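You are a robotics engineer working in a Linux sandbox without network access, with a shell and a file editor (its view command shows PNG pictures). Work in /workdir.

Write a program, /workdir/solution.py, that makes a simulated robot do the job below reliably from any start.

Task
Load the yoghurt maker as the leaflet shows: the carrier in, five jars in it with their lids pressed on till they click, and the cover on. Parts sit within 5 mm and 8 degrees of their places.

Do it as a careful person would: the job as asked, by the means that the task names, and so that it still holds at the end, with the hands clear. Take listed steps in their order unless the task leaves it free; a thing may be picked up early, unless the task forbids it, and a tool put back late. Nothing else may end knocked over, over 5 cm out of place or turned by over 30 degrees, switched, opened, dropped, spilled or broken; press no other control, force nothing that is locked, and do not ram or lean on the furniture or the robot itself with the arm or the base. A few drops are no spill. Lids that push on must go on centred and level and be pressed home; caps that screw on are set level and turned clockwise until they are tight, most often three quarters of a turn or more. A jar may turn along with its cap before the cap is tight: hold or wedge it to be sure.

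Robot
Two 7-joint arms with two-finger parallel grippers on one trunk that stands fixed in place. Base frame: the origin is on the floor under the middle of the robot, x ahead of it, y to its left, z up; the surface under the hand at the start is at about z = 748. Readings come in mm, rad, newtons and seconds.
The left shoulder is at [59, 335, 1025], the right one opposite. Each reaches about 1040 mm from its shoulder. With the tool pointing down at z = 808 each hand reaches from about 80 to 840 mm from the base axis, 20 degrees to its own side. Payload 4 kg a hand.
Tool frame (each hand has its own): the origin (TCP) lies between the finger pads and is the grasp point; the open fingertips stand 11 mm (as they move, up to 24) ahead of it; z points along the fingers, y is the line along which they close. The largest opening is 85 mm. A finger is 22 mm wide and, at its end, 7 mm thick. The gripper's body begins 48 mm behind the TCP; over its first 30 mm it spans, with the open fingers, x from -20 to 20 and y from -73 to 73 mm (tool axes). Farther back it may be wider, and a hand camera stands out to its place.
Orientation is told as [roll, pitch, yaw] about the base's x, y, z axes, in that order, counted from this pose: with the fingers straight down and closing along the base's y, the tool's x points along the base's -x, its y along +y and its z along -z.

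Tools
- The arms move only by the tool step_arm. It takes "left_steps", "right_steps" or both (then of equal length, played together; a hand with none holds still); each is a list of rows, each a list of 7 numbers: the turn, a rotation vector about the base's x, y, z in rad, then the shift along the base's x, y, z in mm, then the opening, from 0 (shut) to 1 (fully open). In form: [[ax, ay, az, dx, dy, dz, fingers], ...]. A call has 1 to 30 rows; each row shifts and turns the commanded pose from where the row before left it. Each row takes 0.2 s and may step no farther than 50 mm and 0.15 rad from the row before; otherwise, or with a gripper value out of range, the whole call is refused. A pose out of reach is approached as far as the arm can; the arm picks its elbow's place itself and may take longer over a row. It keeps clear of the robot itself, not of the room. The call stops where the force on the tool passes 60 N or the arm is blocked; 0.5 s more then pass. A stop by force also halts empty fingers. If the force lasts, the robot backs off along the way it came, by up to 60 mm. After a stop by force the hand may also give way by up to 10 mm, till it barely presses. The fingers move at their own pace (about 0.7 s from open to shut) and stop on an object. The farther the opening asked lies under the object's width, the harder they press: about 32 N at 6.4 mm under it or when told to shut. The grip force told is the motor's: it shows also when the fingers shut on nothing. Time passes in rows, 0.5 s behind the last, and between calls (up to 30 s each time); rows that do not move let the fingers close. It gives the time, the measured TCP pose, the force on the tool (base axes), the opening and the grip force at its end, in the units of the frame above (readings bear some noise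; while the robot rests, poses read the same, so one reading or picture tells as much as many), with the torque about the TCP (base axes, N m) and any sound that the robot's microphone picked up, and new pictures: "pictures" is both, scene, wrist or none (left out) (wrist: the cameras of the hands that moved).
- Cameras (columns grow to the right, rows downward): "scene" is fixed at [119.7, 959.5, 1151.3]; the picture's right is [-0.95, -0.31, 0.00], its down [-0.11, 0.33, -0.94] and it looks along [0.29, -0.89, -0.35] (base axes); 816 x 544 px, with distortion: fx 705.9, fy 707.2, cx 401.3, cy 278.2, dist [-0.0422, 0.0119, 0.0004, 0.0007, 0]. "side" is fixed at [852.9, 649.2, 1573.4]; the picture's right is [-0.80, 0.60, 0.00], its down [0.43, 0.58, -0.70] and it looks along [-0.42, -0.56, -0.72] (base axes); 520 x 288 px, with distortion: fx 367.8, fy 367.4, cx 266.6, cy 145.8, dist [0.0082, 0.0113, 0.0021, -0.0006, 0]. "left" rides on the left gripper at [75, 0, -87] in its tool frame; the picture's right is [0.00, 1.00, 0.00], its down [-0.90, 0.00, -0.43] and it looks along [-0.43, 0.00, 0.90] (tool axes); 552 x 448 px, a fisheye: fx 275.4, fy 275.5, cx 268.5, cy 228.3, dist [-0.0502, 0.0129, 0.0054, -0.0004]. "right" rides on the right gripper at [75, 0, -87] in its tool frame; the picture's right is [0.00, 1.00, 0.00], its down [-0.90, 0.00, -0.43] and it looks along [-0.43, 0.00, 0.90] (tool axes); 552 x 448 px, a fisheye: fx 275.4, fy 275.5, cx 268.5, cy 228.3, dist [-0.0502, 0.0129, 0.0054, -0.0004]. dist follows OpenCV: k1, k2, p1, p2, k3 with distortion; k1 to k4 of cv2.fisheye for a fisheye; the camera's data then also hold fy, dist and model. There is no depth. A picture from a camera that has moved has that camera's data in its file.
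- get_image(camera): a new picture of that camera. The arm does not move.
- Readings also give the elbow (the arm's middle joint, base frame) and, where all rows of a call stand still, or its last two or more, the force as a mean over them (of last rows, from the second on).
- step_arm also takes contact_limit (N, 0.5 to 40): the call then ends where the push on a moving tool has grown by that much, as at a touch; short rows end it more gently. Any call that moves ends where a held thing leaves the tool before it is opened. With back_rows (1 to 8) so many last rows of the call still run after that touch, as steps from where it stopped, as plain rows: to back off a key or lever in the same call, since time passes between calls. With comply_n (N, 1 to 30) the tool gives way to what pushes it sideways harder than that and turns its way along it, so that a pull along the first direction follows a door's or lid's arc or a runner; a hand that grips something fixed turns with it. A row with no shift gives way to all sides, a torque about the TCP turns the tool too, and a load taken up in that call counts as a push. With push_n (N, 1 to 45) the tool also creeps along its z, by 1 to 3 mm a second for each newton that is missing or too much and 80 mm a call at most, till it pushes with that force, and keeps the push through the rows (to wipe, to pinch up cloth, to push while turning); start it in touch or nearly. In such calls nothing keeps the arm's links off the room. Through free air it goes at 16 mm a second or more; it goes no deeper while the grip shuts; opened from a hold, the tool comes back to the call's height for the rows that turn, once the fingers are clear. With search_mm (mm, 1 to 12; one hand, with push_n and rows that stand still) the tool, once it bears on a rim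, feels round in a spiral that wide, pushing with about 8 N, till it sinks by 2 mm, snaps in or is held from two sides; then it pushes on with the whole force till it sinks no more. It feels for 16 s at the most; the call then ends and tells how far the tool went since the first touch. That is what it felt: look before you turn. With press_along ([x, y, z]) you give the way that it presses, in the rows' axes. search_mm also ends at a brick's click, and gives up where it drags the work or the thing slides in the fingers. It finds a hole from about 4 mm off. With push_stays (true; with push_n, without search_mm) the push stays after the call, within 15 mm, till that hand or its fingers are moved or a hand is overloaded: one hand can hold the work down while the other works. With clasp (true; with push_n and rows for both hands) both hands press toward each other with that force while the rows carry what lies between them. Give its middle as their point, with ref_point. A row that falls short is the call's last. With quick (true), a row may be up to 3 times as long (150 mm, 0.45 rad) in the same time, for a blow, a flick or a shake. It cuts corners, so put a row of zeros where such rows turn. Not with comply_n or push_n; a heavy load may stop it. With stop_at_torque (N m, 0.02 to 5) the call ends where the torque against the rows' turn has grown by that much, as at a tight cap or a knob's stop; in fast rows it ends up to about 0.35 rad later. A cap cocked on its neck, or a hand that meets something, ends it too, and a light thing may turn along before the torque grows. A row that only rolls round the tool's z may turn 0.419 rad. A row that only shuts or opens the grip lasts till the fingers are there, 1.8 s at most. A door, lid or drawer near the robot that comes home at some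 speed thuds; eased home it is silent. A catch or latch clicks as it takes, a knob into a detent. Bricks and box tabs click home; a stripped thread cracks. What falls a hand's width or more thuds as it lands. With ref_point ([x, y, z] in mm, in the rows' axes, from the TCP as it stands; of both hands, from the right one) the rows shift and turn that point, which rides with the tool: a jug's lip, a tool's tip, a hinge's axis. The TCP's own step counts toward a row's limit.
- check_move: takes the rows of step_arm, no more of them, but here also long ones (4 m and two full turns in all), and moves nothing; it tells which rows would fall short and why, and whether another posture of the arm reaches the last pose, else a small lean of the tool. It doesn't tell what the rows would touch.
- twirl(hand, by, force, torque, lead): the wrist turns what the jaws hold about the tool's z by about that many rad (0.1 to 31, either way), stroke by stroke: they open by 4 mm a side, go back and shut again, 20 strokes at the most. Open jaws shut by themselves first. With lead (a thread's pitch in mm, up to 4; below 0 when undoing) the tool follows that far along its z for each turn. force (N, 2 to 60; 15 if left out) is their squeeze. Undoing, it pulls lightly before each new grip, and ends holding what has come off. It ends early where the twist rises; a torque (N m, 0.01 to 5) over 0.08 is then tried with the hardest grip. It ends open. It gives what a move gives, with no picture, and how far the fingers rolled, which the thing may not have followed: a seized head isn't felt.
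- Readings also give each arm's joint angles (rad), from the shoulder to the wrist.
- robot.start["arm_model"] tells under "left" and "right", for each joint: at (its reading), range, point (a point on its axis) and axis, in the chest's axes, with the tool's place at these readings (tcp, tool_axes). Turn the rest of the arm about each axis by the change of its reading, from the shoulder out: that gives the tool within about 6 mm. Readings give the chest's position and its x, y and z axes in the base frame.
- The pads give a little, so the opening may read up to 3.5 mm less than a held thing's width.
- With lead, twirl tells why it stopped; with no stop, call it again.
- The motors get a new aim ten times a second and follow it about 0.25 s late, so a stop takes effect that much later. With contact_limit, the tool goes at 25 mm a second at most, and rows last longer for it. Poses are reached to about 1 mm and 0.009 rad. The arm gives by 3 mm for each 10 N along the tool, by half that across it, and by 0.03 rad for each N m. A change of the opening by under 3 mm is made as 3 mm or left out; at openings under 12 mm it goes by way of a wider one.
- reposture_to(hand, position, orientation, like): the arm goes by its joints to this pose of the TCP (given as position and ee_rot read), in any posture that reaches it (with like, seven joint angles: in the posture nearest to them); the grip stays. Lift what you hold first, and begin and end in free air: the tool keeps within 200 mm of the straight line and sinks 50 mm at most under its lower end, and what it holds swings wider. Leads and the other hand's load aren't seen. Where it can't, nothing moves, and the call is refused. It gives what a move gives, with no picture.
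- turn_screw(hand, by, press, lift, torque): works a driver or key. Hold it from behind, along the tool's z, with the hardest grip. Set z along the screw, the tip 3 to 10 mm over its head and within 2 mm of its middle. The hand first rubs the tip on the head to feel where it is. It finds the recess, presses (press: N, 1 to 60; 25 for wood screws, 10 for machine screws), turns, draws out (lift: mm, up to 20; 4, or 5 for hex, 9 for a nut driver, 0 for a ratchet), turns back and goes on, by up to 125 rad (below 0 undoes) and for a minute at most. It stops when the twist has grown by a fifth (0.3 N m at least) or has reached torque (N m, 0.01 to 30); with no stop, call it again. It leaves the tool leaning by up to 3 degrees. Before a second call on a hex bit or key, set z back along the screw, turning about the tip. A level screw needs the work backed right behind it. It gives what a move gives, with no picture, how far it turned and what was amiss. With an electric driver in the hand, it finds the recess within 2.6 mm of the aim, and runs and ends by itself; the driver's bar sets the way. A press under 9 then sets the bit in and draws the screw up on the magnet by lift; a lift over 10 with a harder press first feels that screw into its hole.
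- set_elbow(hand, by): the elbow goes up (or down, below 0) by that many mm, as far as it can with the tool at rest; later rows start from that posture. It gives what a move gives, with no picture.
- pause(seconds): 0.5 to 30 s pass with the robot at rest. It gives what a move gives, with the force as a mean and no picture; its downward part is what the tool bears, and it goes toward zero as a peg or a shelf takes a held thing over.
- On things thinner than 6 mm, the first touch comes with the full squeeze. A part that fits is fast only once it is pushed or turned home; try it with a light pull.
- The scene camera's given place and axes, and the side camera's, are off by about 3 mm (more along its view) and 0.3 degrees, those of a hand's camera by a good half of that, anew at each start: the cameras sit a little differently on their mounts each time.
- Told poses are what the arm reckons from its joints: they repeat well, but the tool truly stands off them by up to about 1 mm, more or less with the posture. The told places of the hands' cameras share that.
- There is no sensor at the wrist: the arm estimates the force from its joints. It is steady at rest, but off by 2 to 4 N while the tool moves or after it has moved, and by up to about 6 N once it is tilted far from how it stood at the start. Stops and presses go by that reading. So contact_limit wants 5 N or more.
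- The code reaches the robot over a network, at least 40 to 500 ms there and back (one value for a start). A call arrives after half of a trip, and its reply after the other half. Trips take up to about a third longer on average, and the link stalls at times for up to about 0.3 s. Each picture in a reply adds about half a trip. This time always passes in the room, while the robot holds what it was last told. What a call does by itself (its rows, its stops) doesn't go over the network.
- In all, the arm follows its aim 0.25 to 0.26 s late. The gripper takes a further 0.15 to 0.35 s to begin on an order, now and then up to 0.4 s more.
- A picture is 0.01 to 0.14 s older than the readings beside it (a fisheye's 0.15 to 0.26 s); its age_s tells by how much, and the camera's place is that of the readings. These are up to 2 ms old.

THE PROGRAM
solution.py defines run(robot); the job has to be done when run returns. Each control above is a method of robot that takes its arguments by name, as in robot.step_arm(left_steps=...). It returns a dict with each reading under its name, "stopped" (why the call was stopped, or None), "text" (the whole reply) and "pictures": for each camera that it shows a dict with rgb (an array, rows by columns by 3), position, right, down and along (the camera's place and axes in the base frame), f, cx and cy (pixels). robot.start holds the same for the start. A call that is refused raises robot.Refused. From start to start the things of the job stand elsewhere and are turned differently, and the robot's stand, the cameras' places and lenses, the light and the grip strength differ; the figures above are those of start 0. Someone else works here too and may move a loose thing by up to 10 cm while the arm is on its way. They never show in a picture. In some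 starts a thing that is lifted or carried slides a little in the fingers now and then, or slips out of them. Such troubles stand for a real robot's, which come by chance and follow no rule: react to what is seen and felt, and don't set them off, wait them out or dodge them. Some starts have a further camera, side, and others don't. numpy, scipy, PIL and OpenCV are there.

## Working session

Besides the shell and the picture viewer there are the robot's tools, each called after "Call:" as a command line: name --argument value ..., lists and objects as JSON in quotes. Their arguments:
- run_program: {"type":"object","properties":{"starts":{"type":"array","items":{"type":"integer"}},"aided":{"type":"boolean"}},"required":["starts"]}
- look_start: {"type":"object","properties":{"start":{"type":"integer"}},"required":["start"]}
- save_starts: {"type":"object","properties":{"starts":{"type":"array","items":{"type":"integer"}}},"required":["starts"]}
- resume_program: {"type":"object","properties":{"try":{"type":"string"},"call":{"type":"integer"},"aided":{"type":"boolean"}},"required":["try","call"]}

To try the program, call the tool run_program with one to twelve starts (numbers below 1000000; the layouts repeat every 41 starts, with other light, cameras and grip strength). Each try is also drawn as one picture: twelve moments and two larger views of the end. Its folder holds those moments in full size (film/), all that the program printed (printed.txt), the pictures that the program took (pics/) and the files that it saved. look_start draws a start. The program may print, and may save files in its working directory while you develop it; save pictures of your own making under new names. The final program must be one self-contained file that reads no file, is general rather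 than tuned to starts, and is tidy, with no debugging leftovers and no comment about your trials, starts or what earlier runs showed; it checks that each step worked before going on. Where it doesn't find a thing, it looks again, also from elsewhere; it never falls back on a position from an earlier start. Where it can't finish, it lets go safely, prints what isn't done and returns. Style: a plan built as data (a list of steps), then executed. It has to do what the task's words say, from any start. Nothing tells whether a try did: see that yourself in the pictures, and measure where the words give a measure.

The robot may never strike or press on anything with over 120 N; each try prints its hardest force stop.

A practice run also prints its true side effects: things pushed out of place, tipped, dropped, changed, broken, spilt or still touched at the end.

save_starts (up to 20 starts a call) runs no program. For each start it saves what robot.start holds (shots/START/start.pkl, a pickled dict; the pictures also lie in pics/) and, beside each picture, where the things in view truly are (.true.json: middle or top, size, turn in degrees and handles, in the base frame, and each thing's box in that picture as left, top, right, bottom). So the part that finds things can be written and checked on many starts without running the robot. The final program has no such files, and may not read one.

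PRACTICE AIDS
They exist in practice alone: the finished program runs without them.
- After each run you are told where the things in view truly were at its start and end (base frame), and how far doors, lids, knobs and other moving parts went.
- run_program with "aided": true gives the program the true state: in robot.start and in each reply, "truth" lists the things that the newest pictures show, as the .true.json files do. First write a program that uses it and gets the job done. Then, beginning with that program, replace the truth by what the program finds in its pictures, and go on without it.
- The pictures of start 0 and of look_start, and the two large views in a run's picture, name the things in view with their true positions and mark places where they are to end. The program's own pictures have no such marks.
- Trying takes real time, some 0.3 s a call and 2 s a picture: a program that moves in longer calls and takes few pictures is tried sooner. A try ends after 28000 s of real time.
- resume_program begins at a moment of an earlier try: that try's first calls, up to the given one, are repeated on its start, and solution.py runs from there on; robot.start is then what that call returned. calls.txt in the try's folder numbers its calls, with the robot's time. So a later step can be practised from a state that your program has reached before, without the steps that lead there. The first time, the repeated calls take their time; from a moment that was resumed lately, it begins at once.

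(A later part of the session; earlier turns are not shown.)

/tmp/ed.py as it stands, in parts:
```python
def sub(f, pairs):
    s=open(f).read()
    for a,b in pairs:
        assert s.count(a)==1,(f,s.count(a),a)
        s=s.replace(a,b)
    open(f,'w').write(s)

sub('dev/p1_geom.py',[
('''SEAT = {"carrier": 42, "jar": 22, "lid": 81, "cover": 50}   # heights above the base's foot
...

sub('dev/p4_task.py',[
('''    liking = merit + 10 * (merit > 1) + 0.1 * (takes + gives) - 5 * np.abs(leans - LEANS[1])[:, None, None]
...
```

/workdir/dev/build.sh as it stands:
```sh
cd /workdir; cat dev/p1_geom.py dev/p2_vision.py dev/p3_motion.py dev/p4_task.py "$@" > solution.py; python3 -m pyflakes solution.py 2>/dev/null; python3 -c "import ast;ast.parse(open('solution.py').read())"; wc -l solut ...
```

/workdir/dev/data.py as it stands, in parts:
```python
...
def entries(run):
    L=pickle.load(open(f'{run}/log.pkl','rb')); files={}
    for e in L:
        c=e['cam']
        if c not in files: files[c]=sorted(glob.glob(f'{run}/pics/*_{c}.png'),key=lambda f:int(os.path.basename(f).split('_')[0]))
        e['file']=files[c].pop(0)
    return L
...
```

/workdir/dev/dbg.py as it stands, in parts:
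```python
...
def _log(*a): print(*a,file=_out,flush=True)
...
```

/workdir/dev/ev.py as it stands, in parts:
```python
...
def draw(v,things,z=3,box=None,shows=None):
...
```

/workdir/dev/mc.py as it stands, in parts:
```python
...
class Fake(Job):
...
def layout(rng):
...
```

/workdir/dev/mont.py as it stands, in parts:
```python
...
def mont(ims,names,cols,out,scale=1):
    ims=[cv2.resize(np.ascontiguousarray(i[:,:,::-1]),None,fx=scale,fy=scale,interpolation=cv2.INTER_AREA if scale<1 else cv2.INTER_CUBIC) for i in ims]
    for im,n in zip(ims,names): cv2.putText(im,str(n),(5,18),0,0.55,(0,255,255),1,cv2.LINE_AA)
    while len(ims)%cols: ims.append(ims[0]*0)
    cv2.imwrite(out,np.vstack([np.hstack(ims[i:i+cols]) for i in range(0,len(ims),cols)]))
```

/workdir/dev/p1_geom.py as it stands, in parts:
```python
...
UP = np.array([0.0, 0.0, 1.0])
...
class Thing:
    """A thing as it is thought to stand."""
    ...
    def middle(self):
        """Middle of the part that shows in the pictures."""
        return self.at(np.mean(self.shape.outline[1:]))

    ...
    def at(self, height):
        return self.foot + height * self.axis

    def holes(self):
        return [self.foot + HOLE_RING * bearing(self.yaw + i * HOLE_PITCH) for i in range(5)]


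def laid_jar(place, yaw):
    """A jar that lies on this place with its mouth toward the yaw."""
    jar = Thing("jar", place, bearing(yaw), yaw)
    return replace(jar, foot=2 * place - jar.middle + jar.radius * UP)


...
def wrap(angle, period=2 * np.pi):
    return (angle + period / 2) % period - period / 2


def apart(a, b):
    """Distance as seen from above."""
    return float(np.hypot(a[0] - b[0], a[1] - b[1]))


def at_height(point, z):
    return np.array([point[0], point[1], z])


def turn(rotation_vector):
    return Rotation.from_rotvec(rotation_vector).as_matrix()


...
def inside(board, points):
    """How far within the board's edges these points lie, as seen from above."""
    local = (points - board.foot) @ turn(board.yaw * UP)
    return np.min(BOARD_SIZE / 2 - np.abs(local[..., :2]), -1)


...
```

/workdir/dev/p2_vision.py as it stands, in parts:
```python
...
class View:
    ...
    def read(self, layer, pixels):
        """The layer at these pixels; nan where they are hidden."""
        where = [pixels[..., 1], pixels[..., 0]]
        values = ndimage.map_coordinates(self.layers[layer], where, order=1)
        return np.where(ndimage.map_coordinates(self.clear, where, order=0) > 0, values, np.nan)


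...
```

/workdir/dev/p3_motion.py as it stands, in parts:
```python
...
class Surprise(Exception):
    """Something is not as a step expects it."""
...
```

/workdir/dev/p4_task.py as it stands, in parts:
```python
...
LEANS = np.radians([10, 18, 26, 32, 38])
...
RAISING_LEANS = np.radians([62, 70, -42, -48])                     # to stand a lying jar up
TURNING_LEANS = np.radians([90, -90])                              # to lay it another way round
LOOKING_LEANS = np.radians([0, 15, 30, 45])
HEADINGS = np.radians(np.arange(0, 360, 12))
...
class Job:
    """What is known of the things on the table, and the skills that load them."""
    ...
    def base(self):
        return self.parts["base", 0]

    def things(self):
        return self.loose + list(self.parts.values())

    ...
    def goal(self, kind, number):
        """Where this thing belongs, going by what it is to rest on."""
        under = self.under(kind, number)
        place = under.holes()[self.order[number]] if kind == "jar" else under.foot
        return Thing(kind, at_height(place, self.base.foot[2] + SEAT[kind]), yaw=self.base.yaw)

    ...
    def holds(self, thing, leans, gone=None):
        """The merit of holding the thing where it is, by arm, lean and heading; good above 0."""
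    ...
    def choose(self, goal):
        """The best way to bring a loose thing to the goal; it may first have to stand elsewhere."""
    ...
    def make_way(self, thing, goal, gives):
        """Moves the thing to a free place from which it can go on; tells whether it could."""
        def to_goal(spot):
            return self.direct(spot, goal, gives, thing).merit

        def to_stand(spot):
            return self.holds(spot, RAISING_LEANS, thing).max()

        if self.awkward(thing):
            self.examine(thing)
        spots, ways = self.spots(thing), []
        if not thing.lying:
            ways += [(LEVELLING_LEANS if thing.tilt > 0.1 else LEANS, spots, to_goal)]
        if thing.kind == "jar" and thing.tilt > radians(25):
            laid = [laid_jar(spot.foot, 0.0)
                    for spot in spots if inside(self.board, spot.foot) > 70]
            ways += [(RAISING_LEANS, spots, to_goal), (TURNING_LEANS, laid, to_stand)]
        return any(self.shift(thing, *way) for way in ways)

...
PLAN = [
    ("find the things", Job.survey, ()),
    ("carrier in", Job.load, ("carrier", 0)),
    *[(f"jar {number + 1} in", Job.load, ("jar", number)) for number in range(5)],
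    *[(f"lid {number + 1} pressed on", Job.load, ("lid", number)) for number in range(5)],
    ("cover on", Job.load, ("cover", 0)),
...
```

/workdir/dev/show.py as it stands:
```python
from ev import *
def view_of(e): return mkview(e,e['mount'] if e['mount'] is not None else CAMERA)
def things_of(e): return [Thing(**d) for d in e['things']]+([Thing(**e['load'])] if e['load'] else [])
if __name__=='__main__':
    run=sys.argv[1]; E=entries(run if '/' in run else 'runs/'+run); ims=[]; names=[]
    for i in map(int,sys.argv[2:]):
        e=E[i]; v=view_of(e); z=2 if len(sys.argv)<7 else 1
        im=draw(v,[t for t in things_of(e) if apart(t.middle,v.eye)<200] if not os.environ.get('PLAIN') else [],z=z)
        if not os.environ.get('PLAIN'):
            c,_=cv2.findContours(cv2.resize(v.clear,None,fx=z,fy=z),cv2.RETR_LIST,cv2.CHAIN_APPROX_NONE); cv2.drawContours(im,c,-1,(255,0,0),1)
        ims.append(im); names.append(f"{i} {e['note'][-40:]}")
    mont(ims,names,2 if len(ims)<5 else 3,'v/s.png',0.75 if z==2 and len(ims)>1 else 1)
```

```bash
cd /workdir && cat > dev/mc3.py <<'E'
# planner: the last jar lies anywhere, any way round
from mc import *
def one(seed):
    rng=np.random.default_rng(seed); b,T=layout(rng); j=Fake(R); j.board=b; base=j.parts['base',0]=T[0]; j.merits=[]; j.moves=[]
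    j.parts['carrier',0]=Thing('carrier',base.at(42),yaw=base.yaw); j.order=np.argsort([-h[0] for h in base.holes()])
    for i in range(4): j.parts['jar',i]=j.goal('jar',i)
    j.loose=[t for t in T if t.kind in('lid','cover')]
    while True:
        p=b.foot+turn(b.yaw*UP)@[rng.uniform(-190,120),rng.uniform(-100,540),0]; m=inside(b,p)
        if (m>12 or m<-28) and all(apart(p,o.foot)>o.radius+55 for o in j.things()): break
    yaw=rng.uniform(-np.pi,np.pi) if seed%2 else np.pi+rng.uniform(-.6,.6)
    j.loose.append(laid_jar(at_height(p,760 if m>0 else 748),wrap(yaw))); t0=time.time()
    try: j.choose(j.goal('jar',4)); r='ok'
    except Surprise: r='FAIL'
    return f"{seed} {r} at {p[:2].round()} inside {m:.0f} yaw {np.degrees(wrap(yaw)):.0f} board {b.foot[:2].round()} {j.moves} {np.round(j.merits,1)} {time.time()-t0:.0f}s"
if __name__=='__main__':
    with open('dev/mc.txt','w') as f:
        for r in Pool(2).imap(one,range(int(sys.argv[1]),int(sys.argv[2])) if len(sys.argv)==3 else map(int,sys.argv[2:])): print(r,file=f,flush=True)
E
timeout 570 python3 dev/mc3.py 0 80; wc -l < dev/mc.txt; grep FAIL dev/mc.txt | cut -c1-120
```

```text
80
3 FAIL at [370. 257.] inside 50 yaw 157 board [495.  16.] [] [] 1s
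6 FAIL at [437. 549.] inside -92 yaw -147 board [574.  35.] [] [] 1s
14 FAIL at [451. 569.] inside -113 yaw -171 board [625.  38.] [] [] 1s
20 FAIL at [393. 278.] inside 28 yaw 177 board [529.  56.] [] [] 1s
26 FAIL at [451. 378.] inside 45 yaw 170 board [566.  16.] [] [] 1s
32 FAIL at [398. 266.] inside 59 yaw -166 board [508.  75.] [] [] 8s
39 FAIL at [426. 290.] inside 23 yaw 169 board [568.  69.] [] [] 1s
```

```bash
cd /workdir && mkdir -p dev/bak5 && cp dev/p[1-4]_*.py dev/bak5/ && cat > /tmp/ed4.py <<'E'
exec(open('/tmp/ed.py').read().split("sub('dev/p1_geom.py'")[0])
sub('dev/p4_task.py',[
('''            laid = [laid_jar(spot.foot, 0.0)
                    for spot in spots if inside(self.board, spot.foot) > 70]
''','''            laid = [laid_jar(spot.foot, yaw) for spot in spots for yaw in LAYING_YAWS
                    if inside(self.board, spot.foot) > 70]
'''),
('''LOOKING_LEANS =''','''LAYING_YAWS = np.radians([0, 70, -70])                             # where its mouth then points
LOOKING_LEANS ='''),
])
E
python3 /tmp/ed4.py; timeout 570 python3 dev/mc3.py 0 160; wc -l < dev/mc.txt; grep FAIL dev/mc.txt | cut -c1-120; grep -E "90\)" dev/mc.txt | cut -c1-130; python3 dev/t33.py | grep -v array
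```

```text
160
3 ok at [370. 257.] inside 50 yaw 157 board [495.  16.] [('jar', -90), ('jar', 70)] [10.4  7.5] 2s
6 ok at [437. 549.] inside -92 yaw -147 board [574.  35.] [('jar', -90), ('jar', 70)] [10.7 11.8] 2s
14 ok at [451. 569.] inside -113 yaw -171 board [625.  38.] [('jar', -90), ('jar', 70)] [10.  14.3] 2s
15 ok at [608. 606.] inside -68 yaw 45 board [601. 118.] [('jar', 90), ('jar', 70)] [14.3  9.8] 1s
20 ok at [393. 278.] inside 28 yaw 177 board [529.  56.] [('jar', -90), ('jar', 70)] [10.5  9.8] 2s
26 ok at [451. 378.] inside 45 yaw 170 board [566.  16.] [('jar', -90), ('jar', 62)] [ 9.3 10. ] 2s
32 ok at [398. 266.] inside 59 yaw -166 board [508.  75.] [('jar', -90), ('jar', 62)] [10.1  7.3] 10s
39 ok at [426. 290.] inside 23 yaw 169 board [568.  69.] [('jar', -90), ('jar', 70)] [9.5 8.9] 2s
77 ok at [591. 308.] inside 139 yaw 26 board [618.  71.] [('jar', 90), ('jar', 70)] [14.4  9.7] 1s
83 ok at [623. 145.] inside 81 yaw -64 board [535. -17.] [('jar', 90), ('jar', 70)] [ 4.  10.9] 2s
94 ok at [415. 495.] inside 36 yaw -146 board [522. 113.] [('jar', -90), ('jar', 70)] [14.4 12. ] 3s
97 ok at [629. 590.] inside -119 yaw 44 board [598.  51.] [('jar', 90), ('jar', 70)] [11.7 12.2] 1s
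110 ok at [448. 562.] inside -81 yaw -152 board [643.  65.] [('jar', -90), ('jar', 70)] [ 7.6 12.9] 2s
111 ok at [386. 309.] inside 50 yaw -167 board [507.   5.] [('jar', -90), ('jar', 70)] [10.6  8.1] 2s
114 ok at [475. 358.] inside 36 yaw 163 board [607.  -0.] [('jar', -90), ('jar', 70)] [ 9.3 11.4] 1s
116 ok at [404. 613.] inside -68 yaw -163 board [510. 128.] [('jar', -90), ('jar', 70)] [ 8.  14.4] 3s
127 ok at [357. 255.] inside 33 yaw -173 board [491.  12.] [('jar', -90), ('jar', 70)] [13.2 13.8] 4s
132 ok at [425. 570.] inside -36 yaw -174 board [505. 116.] [('jar', -90), ('jar', 70)] [ 8.5 13.9] 2s
140 ok at [455. 410.] inside 33 yaw -147 board [597.  84.] [('jar', -90), ('jar', 70)] [ 8.9 10.7] 2s
146 ok at [471. 392.] inside 19 yaw 179 board [620.  41.] [('jar', -90), ('jar', 70)] [ 8.6 12.4] 2s
147 ok at [635. 596.] inside -64 yaw -4 board [653. 112.] [('jar', 90), ('jar', 70)] [14.3 12.9] 1s
150 ok at [564. 312.] inside 83 yaw -160 board [481. 138.] [('jar', -90), ('jar', 70)] [5.9 7.4] 4s
  take left [-90. 204. 168.] 11.2 [456.9 127.  787. ]
  take left [ 70. 336.  24.] 10.5 [467.2 155.2 760. ]
  ok
  take left [-90. 204. 168.] 11.2 [456.9 127.  787. ]
  take left [ 70. 336.  24.] 10.5 [467.2 155.2 760. ]
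  ok
  take left [ 62.  24. 312.] 3.0 [431.8 396.  760. ]
  ok
  take left [62.  0. 24.] 11.5 [467.2 155.2 760. ]
  ok
```

```bash
cd /workdir && cat > /tmp/turn.py <<'E'

_shift=Job.shift; _n=[]
def _s(self,thing,leans,spots,onward):
    if leans is RAISING_LEANS and not _n: _n.append(1); return False
    if leans is TURNING_LEANS: spots=[s for s in spots if abs(wrap(s.yaw-thing.yaw))>.8]
    return _shift(self,thing,leans,spots,onward)
Job.shift=_s
def _lying(job):
    _log('STEP lying #0')
    goal=job.goal('jar',0); gives=job.holds(goal,LEANS)
    for _ in range(3):
        L=[t for t in job.loose if t.kind=='jar' and t.lying]
        if not L: return
        if not job.make_way(L[0],goal,gives): raise Surprise('no way')
PLAN[2:]=[('lying',_lying,())]
E
sh dev/build.sh dev/dbg.py /tmp/turn.py
```

```text
1466 solution.py
```

Call:
run_program --starts '[33,13,6,9]' --aided true

```text
start 33: the program ran to its end; ended at 250 s after 101 calls; force stops 0; side effects: none; picture: runs/022_start33/film.png
truly, at the start (base frame, mm): yoghurt maker base middle [600.0, 64.0, 789.0], turned -89.0 degrees; jar carrier middle [607.0, -191.0, 785.0], turned -89.0 degrees; yoghurt jar middle [451.0, 547.0, 775.0], turned 174.0 degrees; yoghurt jar middle [382.0, 341.0, 794.0], turned 164.0 degrees; yoghurt jar middle [425.0, 268.0, 794.0], turned -89.0 degrees; yoghurt jar middle [426.0, 185.0, 794.0], turned -89.0 degrees; yoghurt jar middle [427.0, 102.0, 794.0], turned -89.0 degrees; maker cover middle [597.0, 329.0, 801.0], turned -89.0 degrees; yoghurt lid middle [411.0, 28.0, 767.0], turned -10.0 degrees; yoghurt lid middle [429.0, -63.0, 767.0], turned -89.0 degrees; yoghurt lid middle [430.0, -146.0, 767.0], turned -89.0 degrees; yoghurt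 lid middle [404.0, -301.0, 767.0], turned -34.0 degrees; yoghurt lid middle [507.0, -338.0, 767.0], turned 98.0 degrees; bamboo board middle [550.0, 63.0, 754.0], turned -89.0 degrees
truly, at the end (base frame, mm): yoghurt maker base middle [600.0, 64.0, 789.0], turned -89.0 degrees; jar carrier middle [601.0, 64.0, 827.0], turned -90.0 degrees; yoghurt jar middle [511.0, -117.0, 794.0], turned 82.0 degrees; yoghurt jar middle [382.0, 341.0, 794.0], turned 164.0 degrees; yoghurt jar middle [425.0, 268.0, 794.0], turned -89.0 degrees; yoghurt jar middle [426.0, 185.0, 794.0], turned -89.0 degrees; yoghurt jar middle [427.0, 102.0, 794.0], turned -89.0 degrees; maker cover middle [597.0, 329.0, 801.0], turned -89.0 degrees; yoghurt lid middle [411.0, 28.0, 767.0], turned -10.0 degrees; yoghurt lid middle [429.0, -63.0, 767.0], turned -89.0 degrees; yoghurt lid middle [430.0, -146.0, 767.0], turned -89.0 degrees; yoghurt lid middle [404.0, -301.0, 767.0], turned -34.0 degrees; yoghurt lid middle [507.0, -338.0, 767.0], turned 98.0 degrees

start 13: the program ran to its end; ended at 701 s after 343 calls; force stops 0; side effects: none; picture: runs/022_start13/film.png
truly, at the start (base frame, mm): yoghurt maker base middle [599.0, 92.0, 789.0], turned -91.0 degrees; jar carrier middle [601.0, -163.0, 785.0], turned -91.0 degrees; yoghurt jar middle [433.0, 393.0, 794.0], turned -106.0 degrees; yoghurt jar middle [510.0, 575.0, 774.0], turned -175.0 degrees; yoghurt jar middle [406.0, 311.0, 794.0], turned 166.0 degrees; yoghurt jar middle [390.0, 233.0, 794.0], turned 9.0 degrees; yoghurt jar middle [427.0, 134.0, 794.0], turned -91.0 degrees; maker cover middle [602.0, 357.0, 801.0], turned -91.0 degrees; yoghurt lid middle [426.0, 52.0, 767.0], turned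 -91.0 degrees; yoghurt lid middle [402.0, -74.0, 767.0], turned -87.0 degrees; yoghurt lid middle [541.0, -307.0, 767.0], turned 99.0 degrees; yoghurt lid middle [411.0, -372.0, 755.0], turned -150.0 degrees; yoghurt lid middle [452.0, -256.0, 767.0], turned 116.0 degrees; bamboo board middle [549.0, 92.0, 754.0], turned -91.0 degrees
truly, at the end (base frame, mm): yoghurt maker base middle [599.0, 92.0, 789.0], turned -91.0 degrees; jar carrier middle [600.0, 94.0, 827.0], turned -91.0 degrees; yoghurt jar middle [433.0, 393.0, 794.0], turned -106.0 degrees; yoghurt jar middle [537.0, -90.0, 787.0], turned -161.0 degrees; yoghurt jar middle [406.0, 311.0, 794.0], turned 166.0 degrees; yoghurt jar middle [390.0, 233.0, 794.0], turned 9.0 degrees; yoghurt jar middle [427.0, 134.0, 794.0], turned -91.0 degrees; maker cover middle [602.0, 357.0, 801.0], turned -91.0 degrees; yoghurt lid middle [426.0, 52.0, 767.0], turned -91.0 degrees; yoghurt lid middle [402.0, -74.0, 767.0], turned -87.0 degrees; yoghurt lid middle [541.0, -307.0, 767.0], turned 99.0 degrees; yoghurt lid middle [411.0, -372.0, 755.0], turned -150.0 degrees; yoghurt lid middle [452.0, -256.0, 767.0], turned 116.0 degrees
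lying: the jar is not where it was
lying: the jar is not where it was
lying: the jar is not where it was
lying: the jar is not where it was
lying: the jar is not where it was
lying: the jar is not where it was
Not done: lying

start 6: the program ran to its end; ended at 275 s after 131 calls; force stops 0; side effects: none; picture: runs/022_start6/film.png
truly, at the start (base frame, mm): yoghurt maker base middle [643.0, 119.0, 789.0], turned -89.0 degrees; jar carrier middle [636.0, -135.0, 785.0], turned -171.0 degrees; yoghurt jar middle [556.0, 593.0, 774.0], turned -174.0 degrees; yoghurt jar middle [473.0, 520.0, 794.0], turned 78.0 degrees; yoghurt jar middle [468.0, 323.0, 794.0], turned -89.0 degrees; yoghurt jar middle [421.0, 430.0, 794.0], turned -15.0 degrees; yoghurt jar middle [440.0, 164.0, 794.0], turned -157.0 degrees; maker cover middle [640.0, 384.0, 801.0], turned -89.0 degrees; yoghurt lid middle [471.0, 75.0, 767.0], turned -89.0 degrees; yoghurt lid middle [431.0, -7.0, 767.0], turned -137.0 degrees; yoghurt lid middle [473.0, -91.0, 767.0], turned -89.0 degrees; yoghurt lid middle [464.0, -215.0, 767.0], turned -105.0 degrees; yoghurt lid middle [454.0, -335.0, 755.0], turned 51.0 degrees; bamboo board middle [593.0, 118.0, 754.0], turned -89.0 degrees
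truly, at the end (base frame, mm): yoghurt maker base middle [643.0, 119.0, 789.0], turned -89.0 degrees; jar carrier middle [643.0, 119.0, 827.0], turned -161.0 degrees; yoghurt jar middle [514.0, 1.0, 794.0], turned 152.0 degrees; yoghurt jar middle [473.0, 520.0, 794.0], turned 78.0 degrees; yoghurt jar middle [468.0, 323.0, 794.0], turned -89.0 degrees; yoghurt jar middle [421.0, 430.0, 794.0], turned -15.0 degrees; yoghurt jar middle [440.0, 164.0, 794.0], turned -157.0 degrees; maker cover middle [640.0, 384.0, 801.0], turned -89.0 degrees; yoghurt lid middle [471.0, 75.0, 767.0], turned -89.0 degrees; yoghurt lid middle [431.0, -7.0, 767.0], turned -137.0 degrees; yoghurt lid middle [473.0, -91.0, 767.0], turned -89.0 degrees; yoghurt lid middle [464.0, -215.0, 767.0], turned -105.0 degrees; yoghurt lid middle [454.0, -335.0, 755.0], turned 51.0 degrees
carrier in: it slipped out of the fingers

start 9: the program ran to its end; ended at 558 s after 301 calls; force stops 0; side effects: none; picture: runs/022_start9/film.png
truly, at the start (base frame, mm): yoghurt maker base middle [740.0, 90.0, 789.0], turned -90.0 degrees; jar carrier middle [759.0, -190.0, 785.0], turned -92.0 degrees; yoghurt jar middle [630.0, 569.0, 774.0], turned 3.0 degrees; yoghurt jar middle [574.0, 319.0, 794.0], turned 3.0 degrees; yoghurt jar middle [537.0, 552.0, 782.0], turned -76.0 degrees; yoghurt jar middle [590.0, 222.0, 794.0], turned 98.0 degrees; yoghurt jar middle [568.0, 130.0, 794.0], turned -90.0 degrees; maker cover middle [740.0, 355.0, 801.0], turned -90.0 degrees; yoghurt lid middle [568.0, 48.0, 767.0], turned -90.0 degrees; yoghurt lid middle [568.0, -35.0, 767.0], turned -90.0 degrees; yoghurt lid middle [568.0, -118.0, 767.0], turned -90.0 degrees; yoghurt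 lid middle [528.0, -281.0, 767.0], turned -96.0 degrees; yoghurt lid middle [628.0, -337.0, 765.0], turned 10.0 degrees; bamboo board middle [690.0, 90.0, 754.0], turned -90.0 degrees
truly, at the end (base frame, mm): yoghurt maker base middle [740.0, 90.0, 789.0], turned -90.0 degrees; jar carrier middle [740.0, 91.0, 827.0], turned -90.0 degrees; yoghurt jar middle [759.0, -53.0, 787.0], turned 20.0 degrees; yoghurt jar middle [574.0, 319.0, 794.0], turned 3.0 degrees; yoghurt jar middle [537.0, 552.0, 782.0], turned -76.0 degrees; yoghurt jar middle [590.0, 222.0, 794.0], turned 98.0 degrees; yoghurt jar middle [568.0, 130.0, 794.0], turned -90.0 degrees; maker cover middle [740.0, 355.0, 801.0], turned -90.0 degrees; yoghurt lid middle [568.0, 48.0, 767.0], turned -90.0 degrees; yoghurt lid middle [568.0, -35.0, 767.0], turned -90.0 degrees; yoghurt lid middle [568.0, -118.0, 767.0], turned -90.0 degrees; yoghurt lid middle [528.0, -281.0, 767.0], turned -96.0 degrees; yoghurt lid middle [628.0, -337.0, 765.0], turned 10.0 degrees
lying: the jar is not where it was
lying: no way
lying: no way
lying: no way
lying: no way
lying: no way
Not done: lying
```

```bash
cd /workdir && for s in 33 13 6 9; do echo == $s; sed -n '/STEP lying/,$p' runs/022_start$s/dev.txt | grep -E "examined|^ take|let go|!!|slide|confirm" | cut -c1-130; done
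```

```text
== 33
  examined jar [0.09 1.00 0.00] err [0.6 -1.6 0.0] tilt 90/90
 take jar left lean 90 take 73 give -12 merit 13.1 from [448 512 775] to [481 -117 787]
  fit confirm<take jar pic21 s0.58 moved [0.8 0.3 0.0] err [1.4 -1.3 0.0] tilt 90/90
  fit confirm<take jar pic22 s0.61 moved [0.1 -0.6 0.0] err [1.6 -1.9 0.0] tilt 90/90
  let go at [481.6 -117.6 787.1]
  examined jar [1.00 -0.01 0.00] err [-2.4 0.1 1.0] tilt 90/90
 take jar right lean 62 take 23 give 72 merit 13.6 from [481 -116 787] to [511 -117 760]
  fit confirm<take jar pic27 s0.71 moved [2.3 -0.4 0.0] err [-0.0 -0.3 1.0] tilt 90/90
  fit confirm<take jar pic28 s0.54 moved [0.6 -0.3 0.0] err [0.5 -0.6 1.0] tilt 90/90
  let go at [511.1 -117.6 761.3]
== 13
  examined jar [-0.10 1.00 0.00] err [-0.0 -0.1 1.0] tilt 90/90
 take jar left lean 90 take 72 give 12 merit 14.4 from [513 541 775] to [438 -26 787]
  fit confirm<take jar pic21 s0.72 moved [0.2 0.2 0.0] err [0.2 0.2 1.0] tilt 90/90
  fit confirm<take jar pic22 s0.73 moved [-0.2 0.2 0.0] err [0.0 0.4 1.0] tilt 90/90
  let go at [438.7 -26.1 787.8]
  examined jar [1.00 -0.00 0.00] err [-0.3 0.8 0.0] tilt 90/90
 take jar right lean 62 take 24 give 84 merit 13.7 from [438 -43 787] to [468 -26 760]
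  fit confirm<take jar pic27 s0.71 moved [-0.2 0.3 0.0] err [-0.5 1.1 0.0] tilt 90/90
  fit confirm<take jar pic28 s0.02 moved [-10.7 -5.6 0.0] err [-82.2 38.5 0.0] tilt 90/90
  !! take: the jar is not where it was
  examined jar [0.33 -0.95 0.00] err [-0.9 3.1 0.0] tilt 90/90
 take jar right lean 62 take -47 give -12 merit 14.3 from [525 -55 787] to [548 -87 760]
  fit confirm<take jar pic41 s0.55 moved [0.7 -0.1 0.0] err [-0.2 3.1 0.0] tilt 90/90
  fit confirm<take jar pic42 s0.15 moved [2.1 -8.1 0.0] err [1.9 -5.1 0.0] tilt 90/90
  !! take: the jar is not where it was
  examined jar [0.33 -0.94 0.00] err [-0.7 3.1 0.0] tilt 90/90
 take jar right lean 62 take -59 give 72 merit 10.8 from [525 -55 787] to [548 -87 760]
  fit confirm<take jar pic55 s0.58 moved [0.7 -0.5 0.0] err [0.1 2.7 0.0] tilt 90/90
  fit confirm<take jar pic56 s0.19 moved [1.0 -8.0 0.0] err [1.1 -5.3 0.0] tilt 90/90
  !! take: the jar is not where it was
  examined jar [0.33 -0.94 0.00] err [-0.7 2.6 0.0] tilt 90/90
 take jar right lean 62 take -47 give 60 merit 11.7 from [525 -55 787] to [547 -86 760]
  fit confirm<take jar pic79 s0.55 moved [0.1 0.4 0.0] err [-0.6 3.0 0.0] tilt 90/90
  fit confirm<take jar pic80 s0.17 moved [1.6 -8.8 0.0] err [1.1 -5.8 0.0] tilt 90/90
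  !! take: the jar is not where it was
  examined jar [0.33 -0.94 0.00] err [-0.7 2.8 0.0] tilt 90/90
 take jar right lean 62 take -47 give 60 merit 13.8 from [525 -55 787] to [547 -86 760]
  fit confirm<take jar pic103 s0.55 moved [0.3 0.2 0.0] err [-0.3 3.0 0.0] tilt 90/90
  fit confirm<take jar pic104 s0.16 moved [1.9 -9.2 0.0] err [1.6 -6.1 0.0] tilt 90/90
  !! take: the jar is not where it was
  examined jar [0.32 -0.95 0.00] err [-0.6 2.6 0.0] tilt 90/90
 take jar right lean 62 take -71 give 72 merit 11.5 from [525 -55 787] to [547 -86 760]
  fit confirm<take jar pic127 s0.55 moved [0.2 0.0 0.0] err [-0.4 2.6 0.0] tilt 90/90
  fit confirm<take jar pic128 s0.24 moved [-0.0 -0.1 0.0] err [-0.4 2.5 0.0] tilt 90/90
  !! take: the jar is not where it was
== 6
  examined jar [-0.10 0.99 0.00] err [-0.7 -0.2 1.0] tilt 90/90
 take jar left lean 90 take 60 give 12 merit 14.3 from [559 559 775] to [484 -1 787]
  fit confirm<take jar pic32 s0.77 moved [-0.6 0.5 0.0] err [-1.3 0.3 1.0] tilt 90/90
  fit confirm<take jar pic33 s0.74 moved [0.3 0.1 0.0] err [-1.0 0.5 1.0] tilt 90/90
  let go at [483.6 -1.9 787.9]
  examined jar [1.00 0.00 0.00] err [-0.1 0.2 0.0] tilt 90/90
 take jar right lean 70 take 24 give 72 merit 14.4 from [483 -3 787] to [514 -1 760]
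  fit confirm<take jar pic38 s0.68 moved [-0.8 0.8 0.0] err [-1.0 1.0 0.0] tilt 90/90
  fit confirm<take jar pic39 s0.33 moved [0.4 -1.1 0.0] err [-0.5 -0.2 0.0] tilt 90/90
  let go at [514.0 -0.4 760.6]
== 9
  examined jar [-0.04 1.00 0.00] err [-1.8 0.1 1.0] tilt 90/90
 take jar left lean 90 take 92 give -34 merit 8.3 from [630 535 775] to [640 -59 787]
  fit confirm<take jar pic21 s0.73 moved [0.8 0.8 0.0] err [-1.0 0.9 1.0] tilt 90/90
  fit confirm<take jar pic22 s0.67 moved [-0.1 0.3 0.0] err [-1.1 1.2 1.0] tilt 90/90
  let go at [640.6 -58.9 787.7]
  !! examine: the jar is not where it was
  examined jar [-0.33 0.94 0.00] err [-3.1 9.5 0.0] tilt 90/90
  examined jar [-0.32 0.95 0.00] err [-3.1 9.7 0.0] tilt 90/90
  examined jar [-0.33 0.95 0.00] err [-2.9 9.3 0.0] tilt 90/90
  examined jar [-0.33 0.94 0.00] err [-2.6 8.7 0.0] tilt 90/90
  examined jar [-0.34 0.94 0.00] err [-2.9 9.0 0.0] tilt 90/90
```

```bash
cd /workdir && grep -n -B6 -A2 "examine: the jar" runs/022_start9/dev.txt | cut -c1-100; python3 - <<'E'
import sys; sys.path.insert(0,'dev')
from show import *
ims=[];names=[]
for run,idx in (('022_start13',(41,42,128,39)),('022_start9',(23,-3,-2,-1))):
    E=entries('runs/'+run)
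    if run.endswith('9'):
        X=[i for i,e in enumerate(E) if 'examine' in e['note']]; idx=(X[4],*X[-3:])
    for i in idx:
        e=E[i]; v=view_of(e); J=[t for t in things_of(e) if t.kind=='jar' and t.lying]
        T=[t for t in e['truth'] if t['name'].endswith('jar') and t['tilt']>50]
        ims.append(draw(v,J,z=2,box=(J[0].middle,100 if i not in(42,128) else 100))); names.append(f'{run[4:]} {i}'); print(run,i,J[0].middle.round(),J[0].axis.round(2),[(t['centre'],t['yaw']) for t in T])
mont(ims,names,4,'v/s.png',0.9)
E
```

```text
86-    #74 t151 step l n12  [606.0 44.5 895.7] F[-0 -0 1] gap 85.3 q[0.3 0.7 -0.2 1.4 0.3 0.8 -0.3] 
87-    #76 t153 step l n7  [502.9 301.6 1040.3] F[-1 -0 1] gap 85.3 q[-0.3 0.2 -0.3 1.7 -0.1 1.0 0.4
88-    #77 t156 repo l n0  [400.5 559.2 1039.9] F[-1 -1 0] gap 85.3 q[-0.6 0.3 -0.0 1.6 0.0 1.3 0.0]
89-    #78 t160 step r n15  [712.0 -84.9 889.4] F[1 -1 -1] gap 85.3 q[0.3 0.9 -0.2 1.0 0.3 1.0 -0.6]
90-    #80 t162 step r n5  [576.8 -197.7 903.3] F[1 0 0] gap 85.3 q[0.1 0.7 -0.3 1.4 0.2 1.1 -0.4]  
91-    #82 t164 step r n6  [496.2 -105.7 889.2] F[0 -1 -1] gap 85.3 q[0.2 0.5 -0.3 1.9 0.3 0.6 -0.4]
92:  !! examine: the jar is not where it was
93- recover
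94- free_hands
022_start13 41 [535. -83. 787.] [ 0.33 -0.95  0.  ] [([537.0, -90.0, 787.0], -161.0)]
022_start13 42 [535. -83. 787.] [ 0.33 -0.95  0.  ] [([537.0, -90.0, 787.0], -161.0)]
022_start13 128 [535. -84. 787.] [ 0.32 -0.95  0.  ] [([537.0, -90.0, 787.0], -161.0)]
022_start13 39 [536. -85. 787.] [-0.32  0.95  0.  ] [([537.0, -90.0, 787.0], -161.0)]
022_start9 23 [651. -87. 787.] [ 0.34 -0.94  0.  ] [([759.0, -53.0, 787.0], 20.0)]
022_start9 114 [756. -46. 787.] [-0.32  0.95  0.  ] [([759.0, -53.0, 787.0], 20.0)]
022_start9 115 [756. -46. 787.] [-0.32  0.95  0.  ] [([759.0, -53.0, 787.0], 20.0)]
022_start9 116 [756. -46. 787.] [-0.32  0.95  0.  ] [([759.0, -53.0, 787.0], 20.0)]
```

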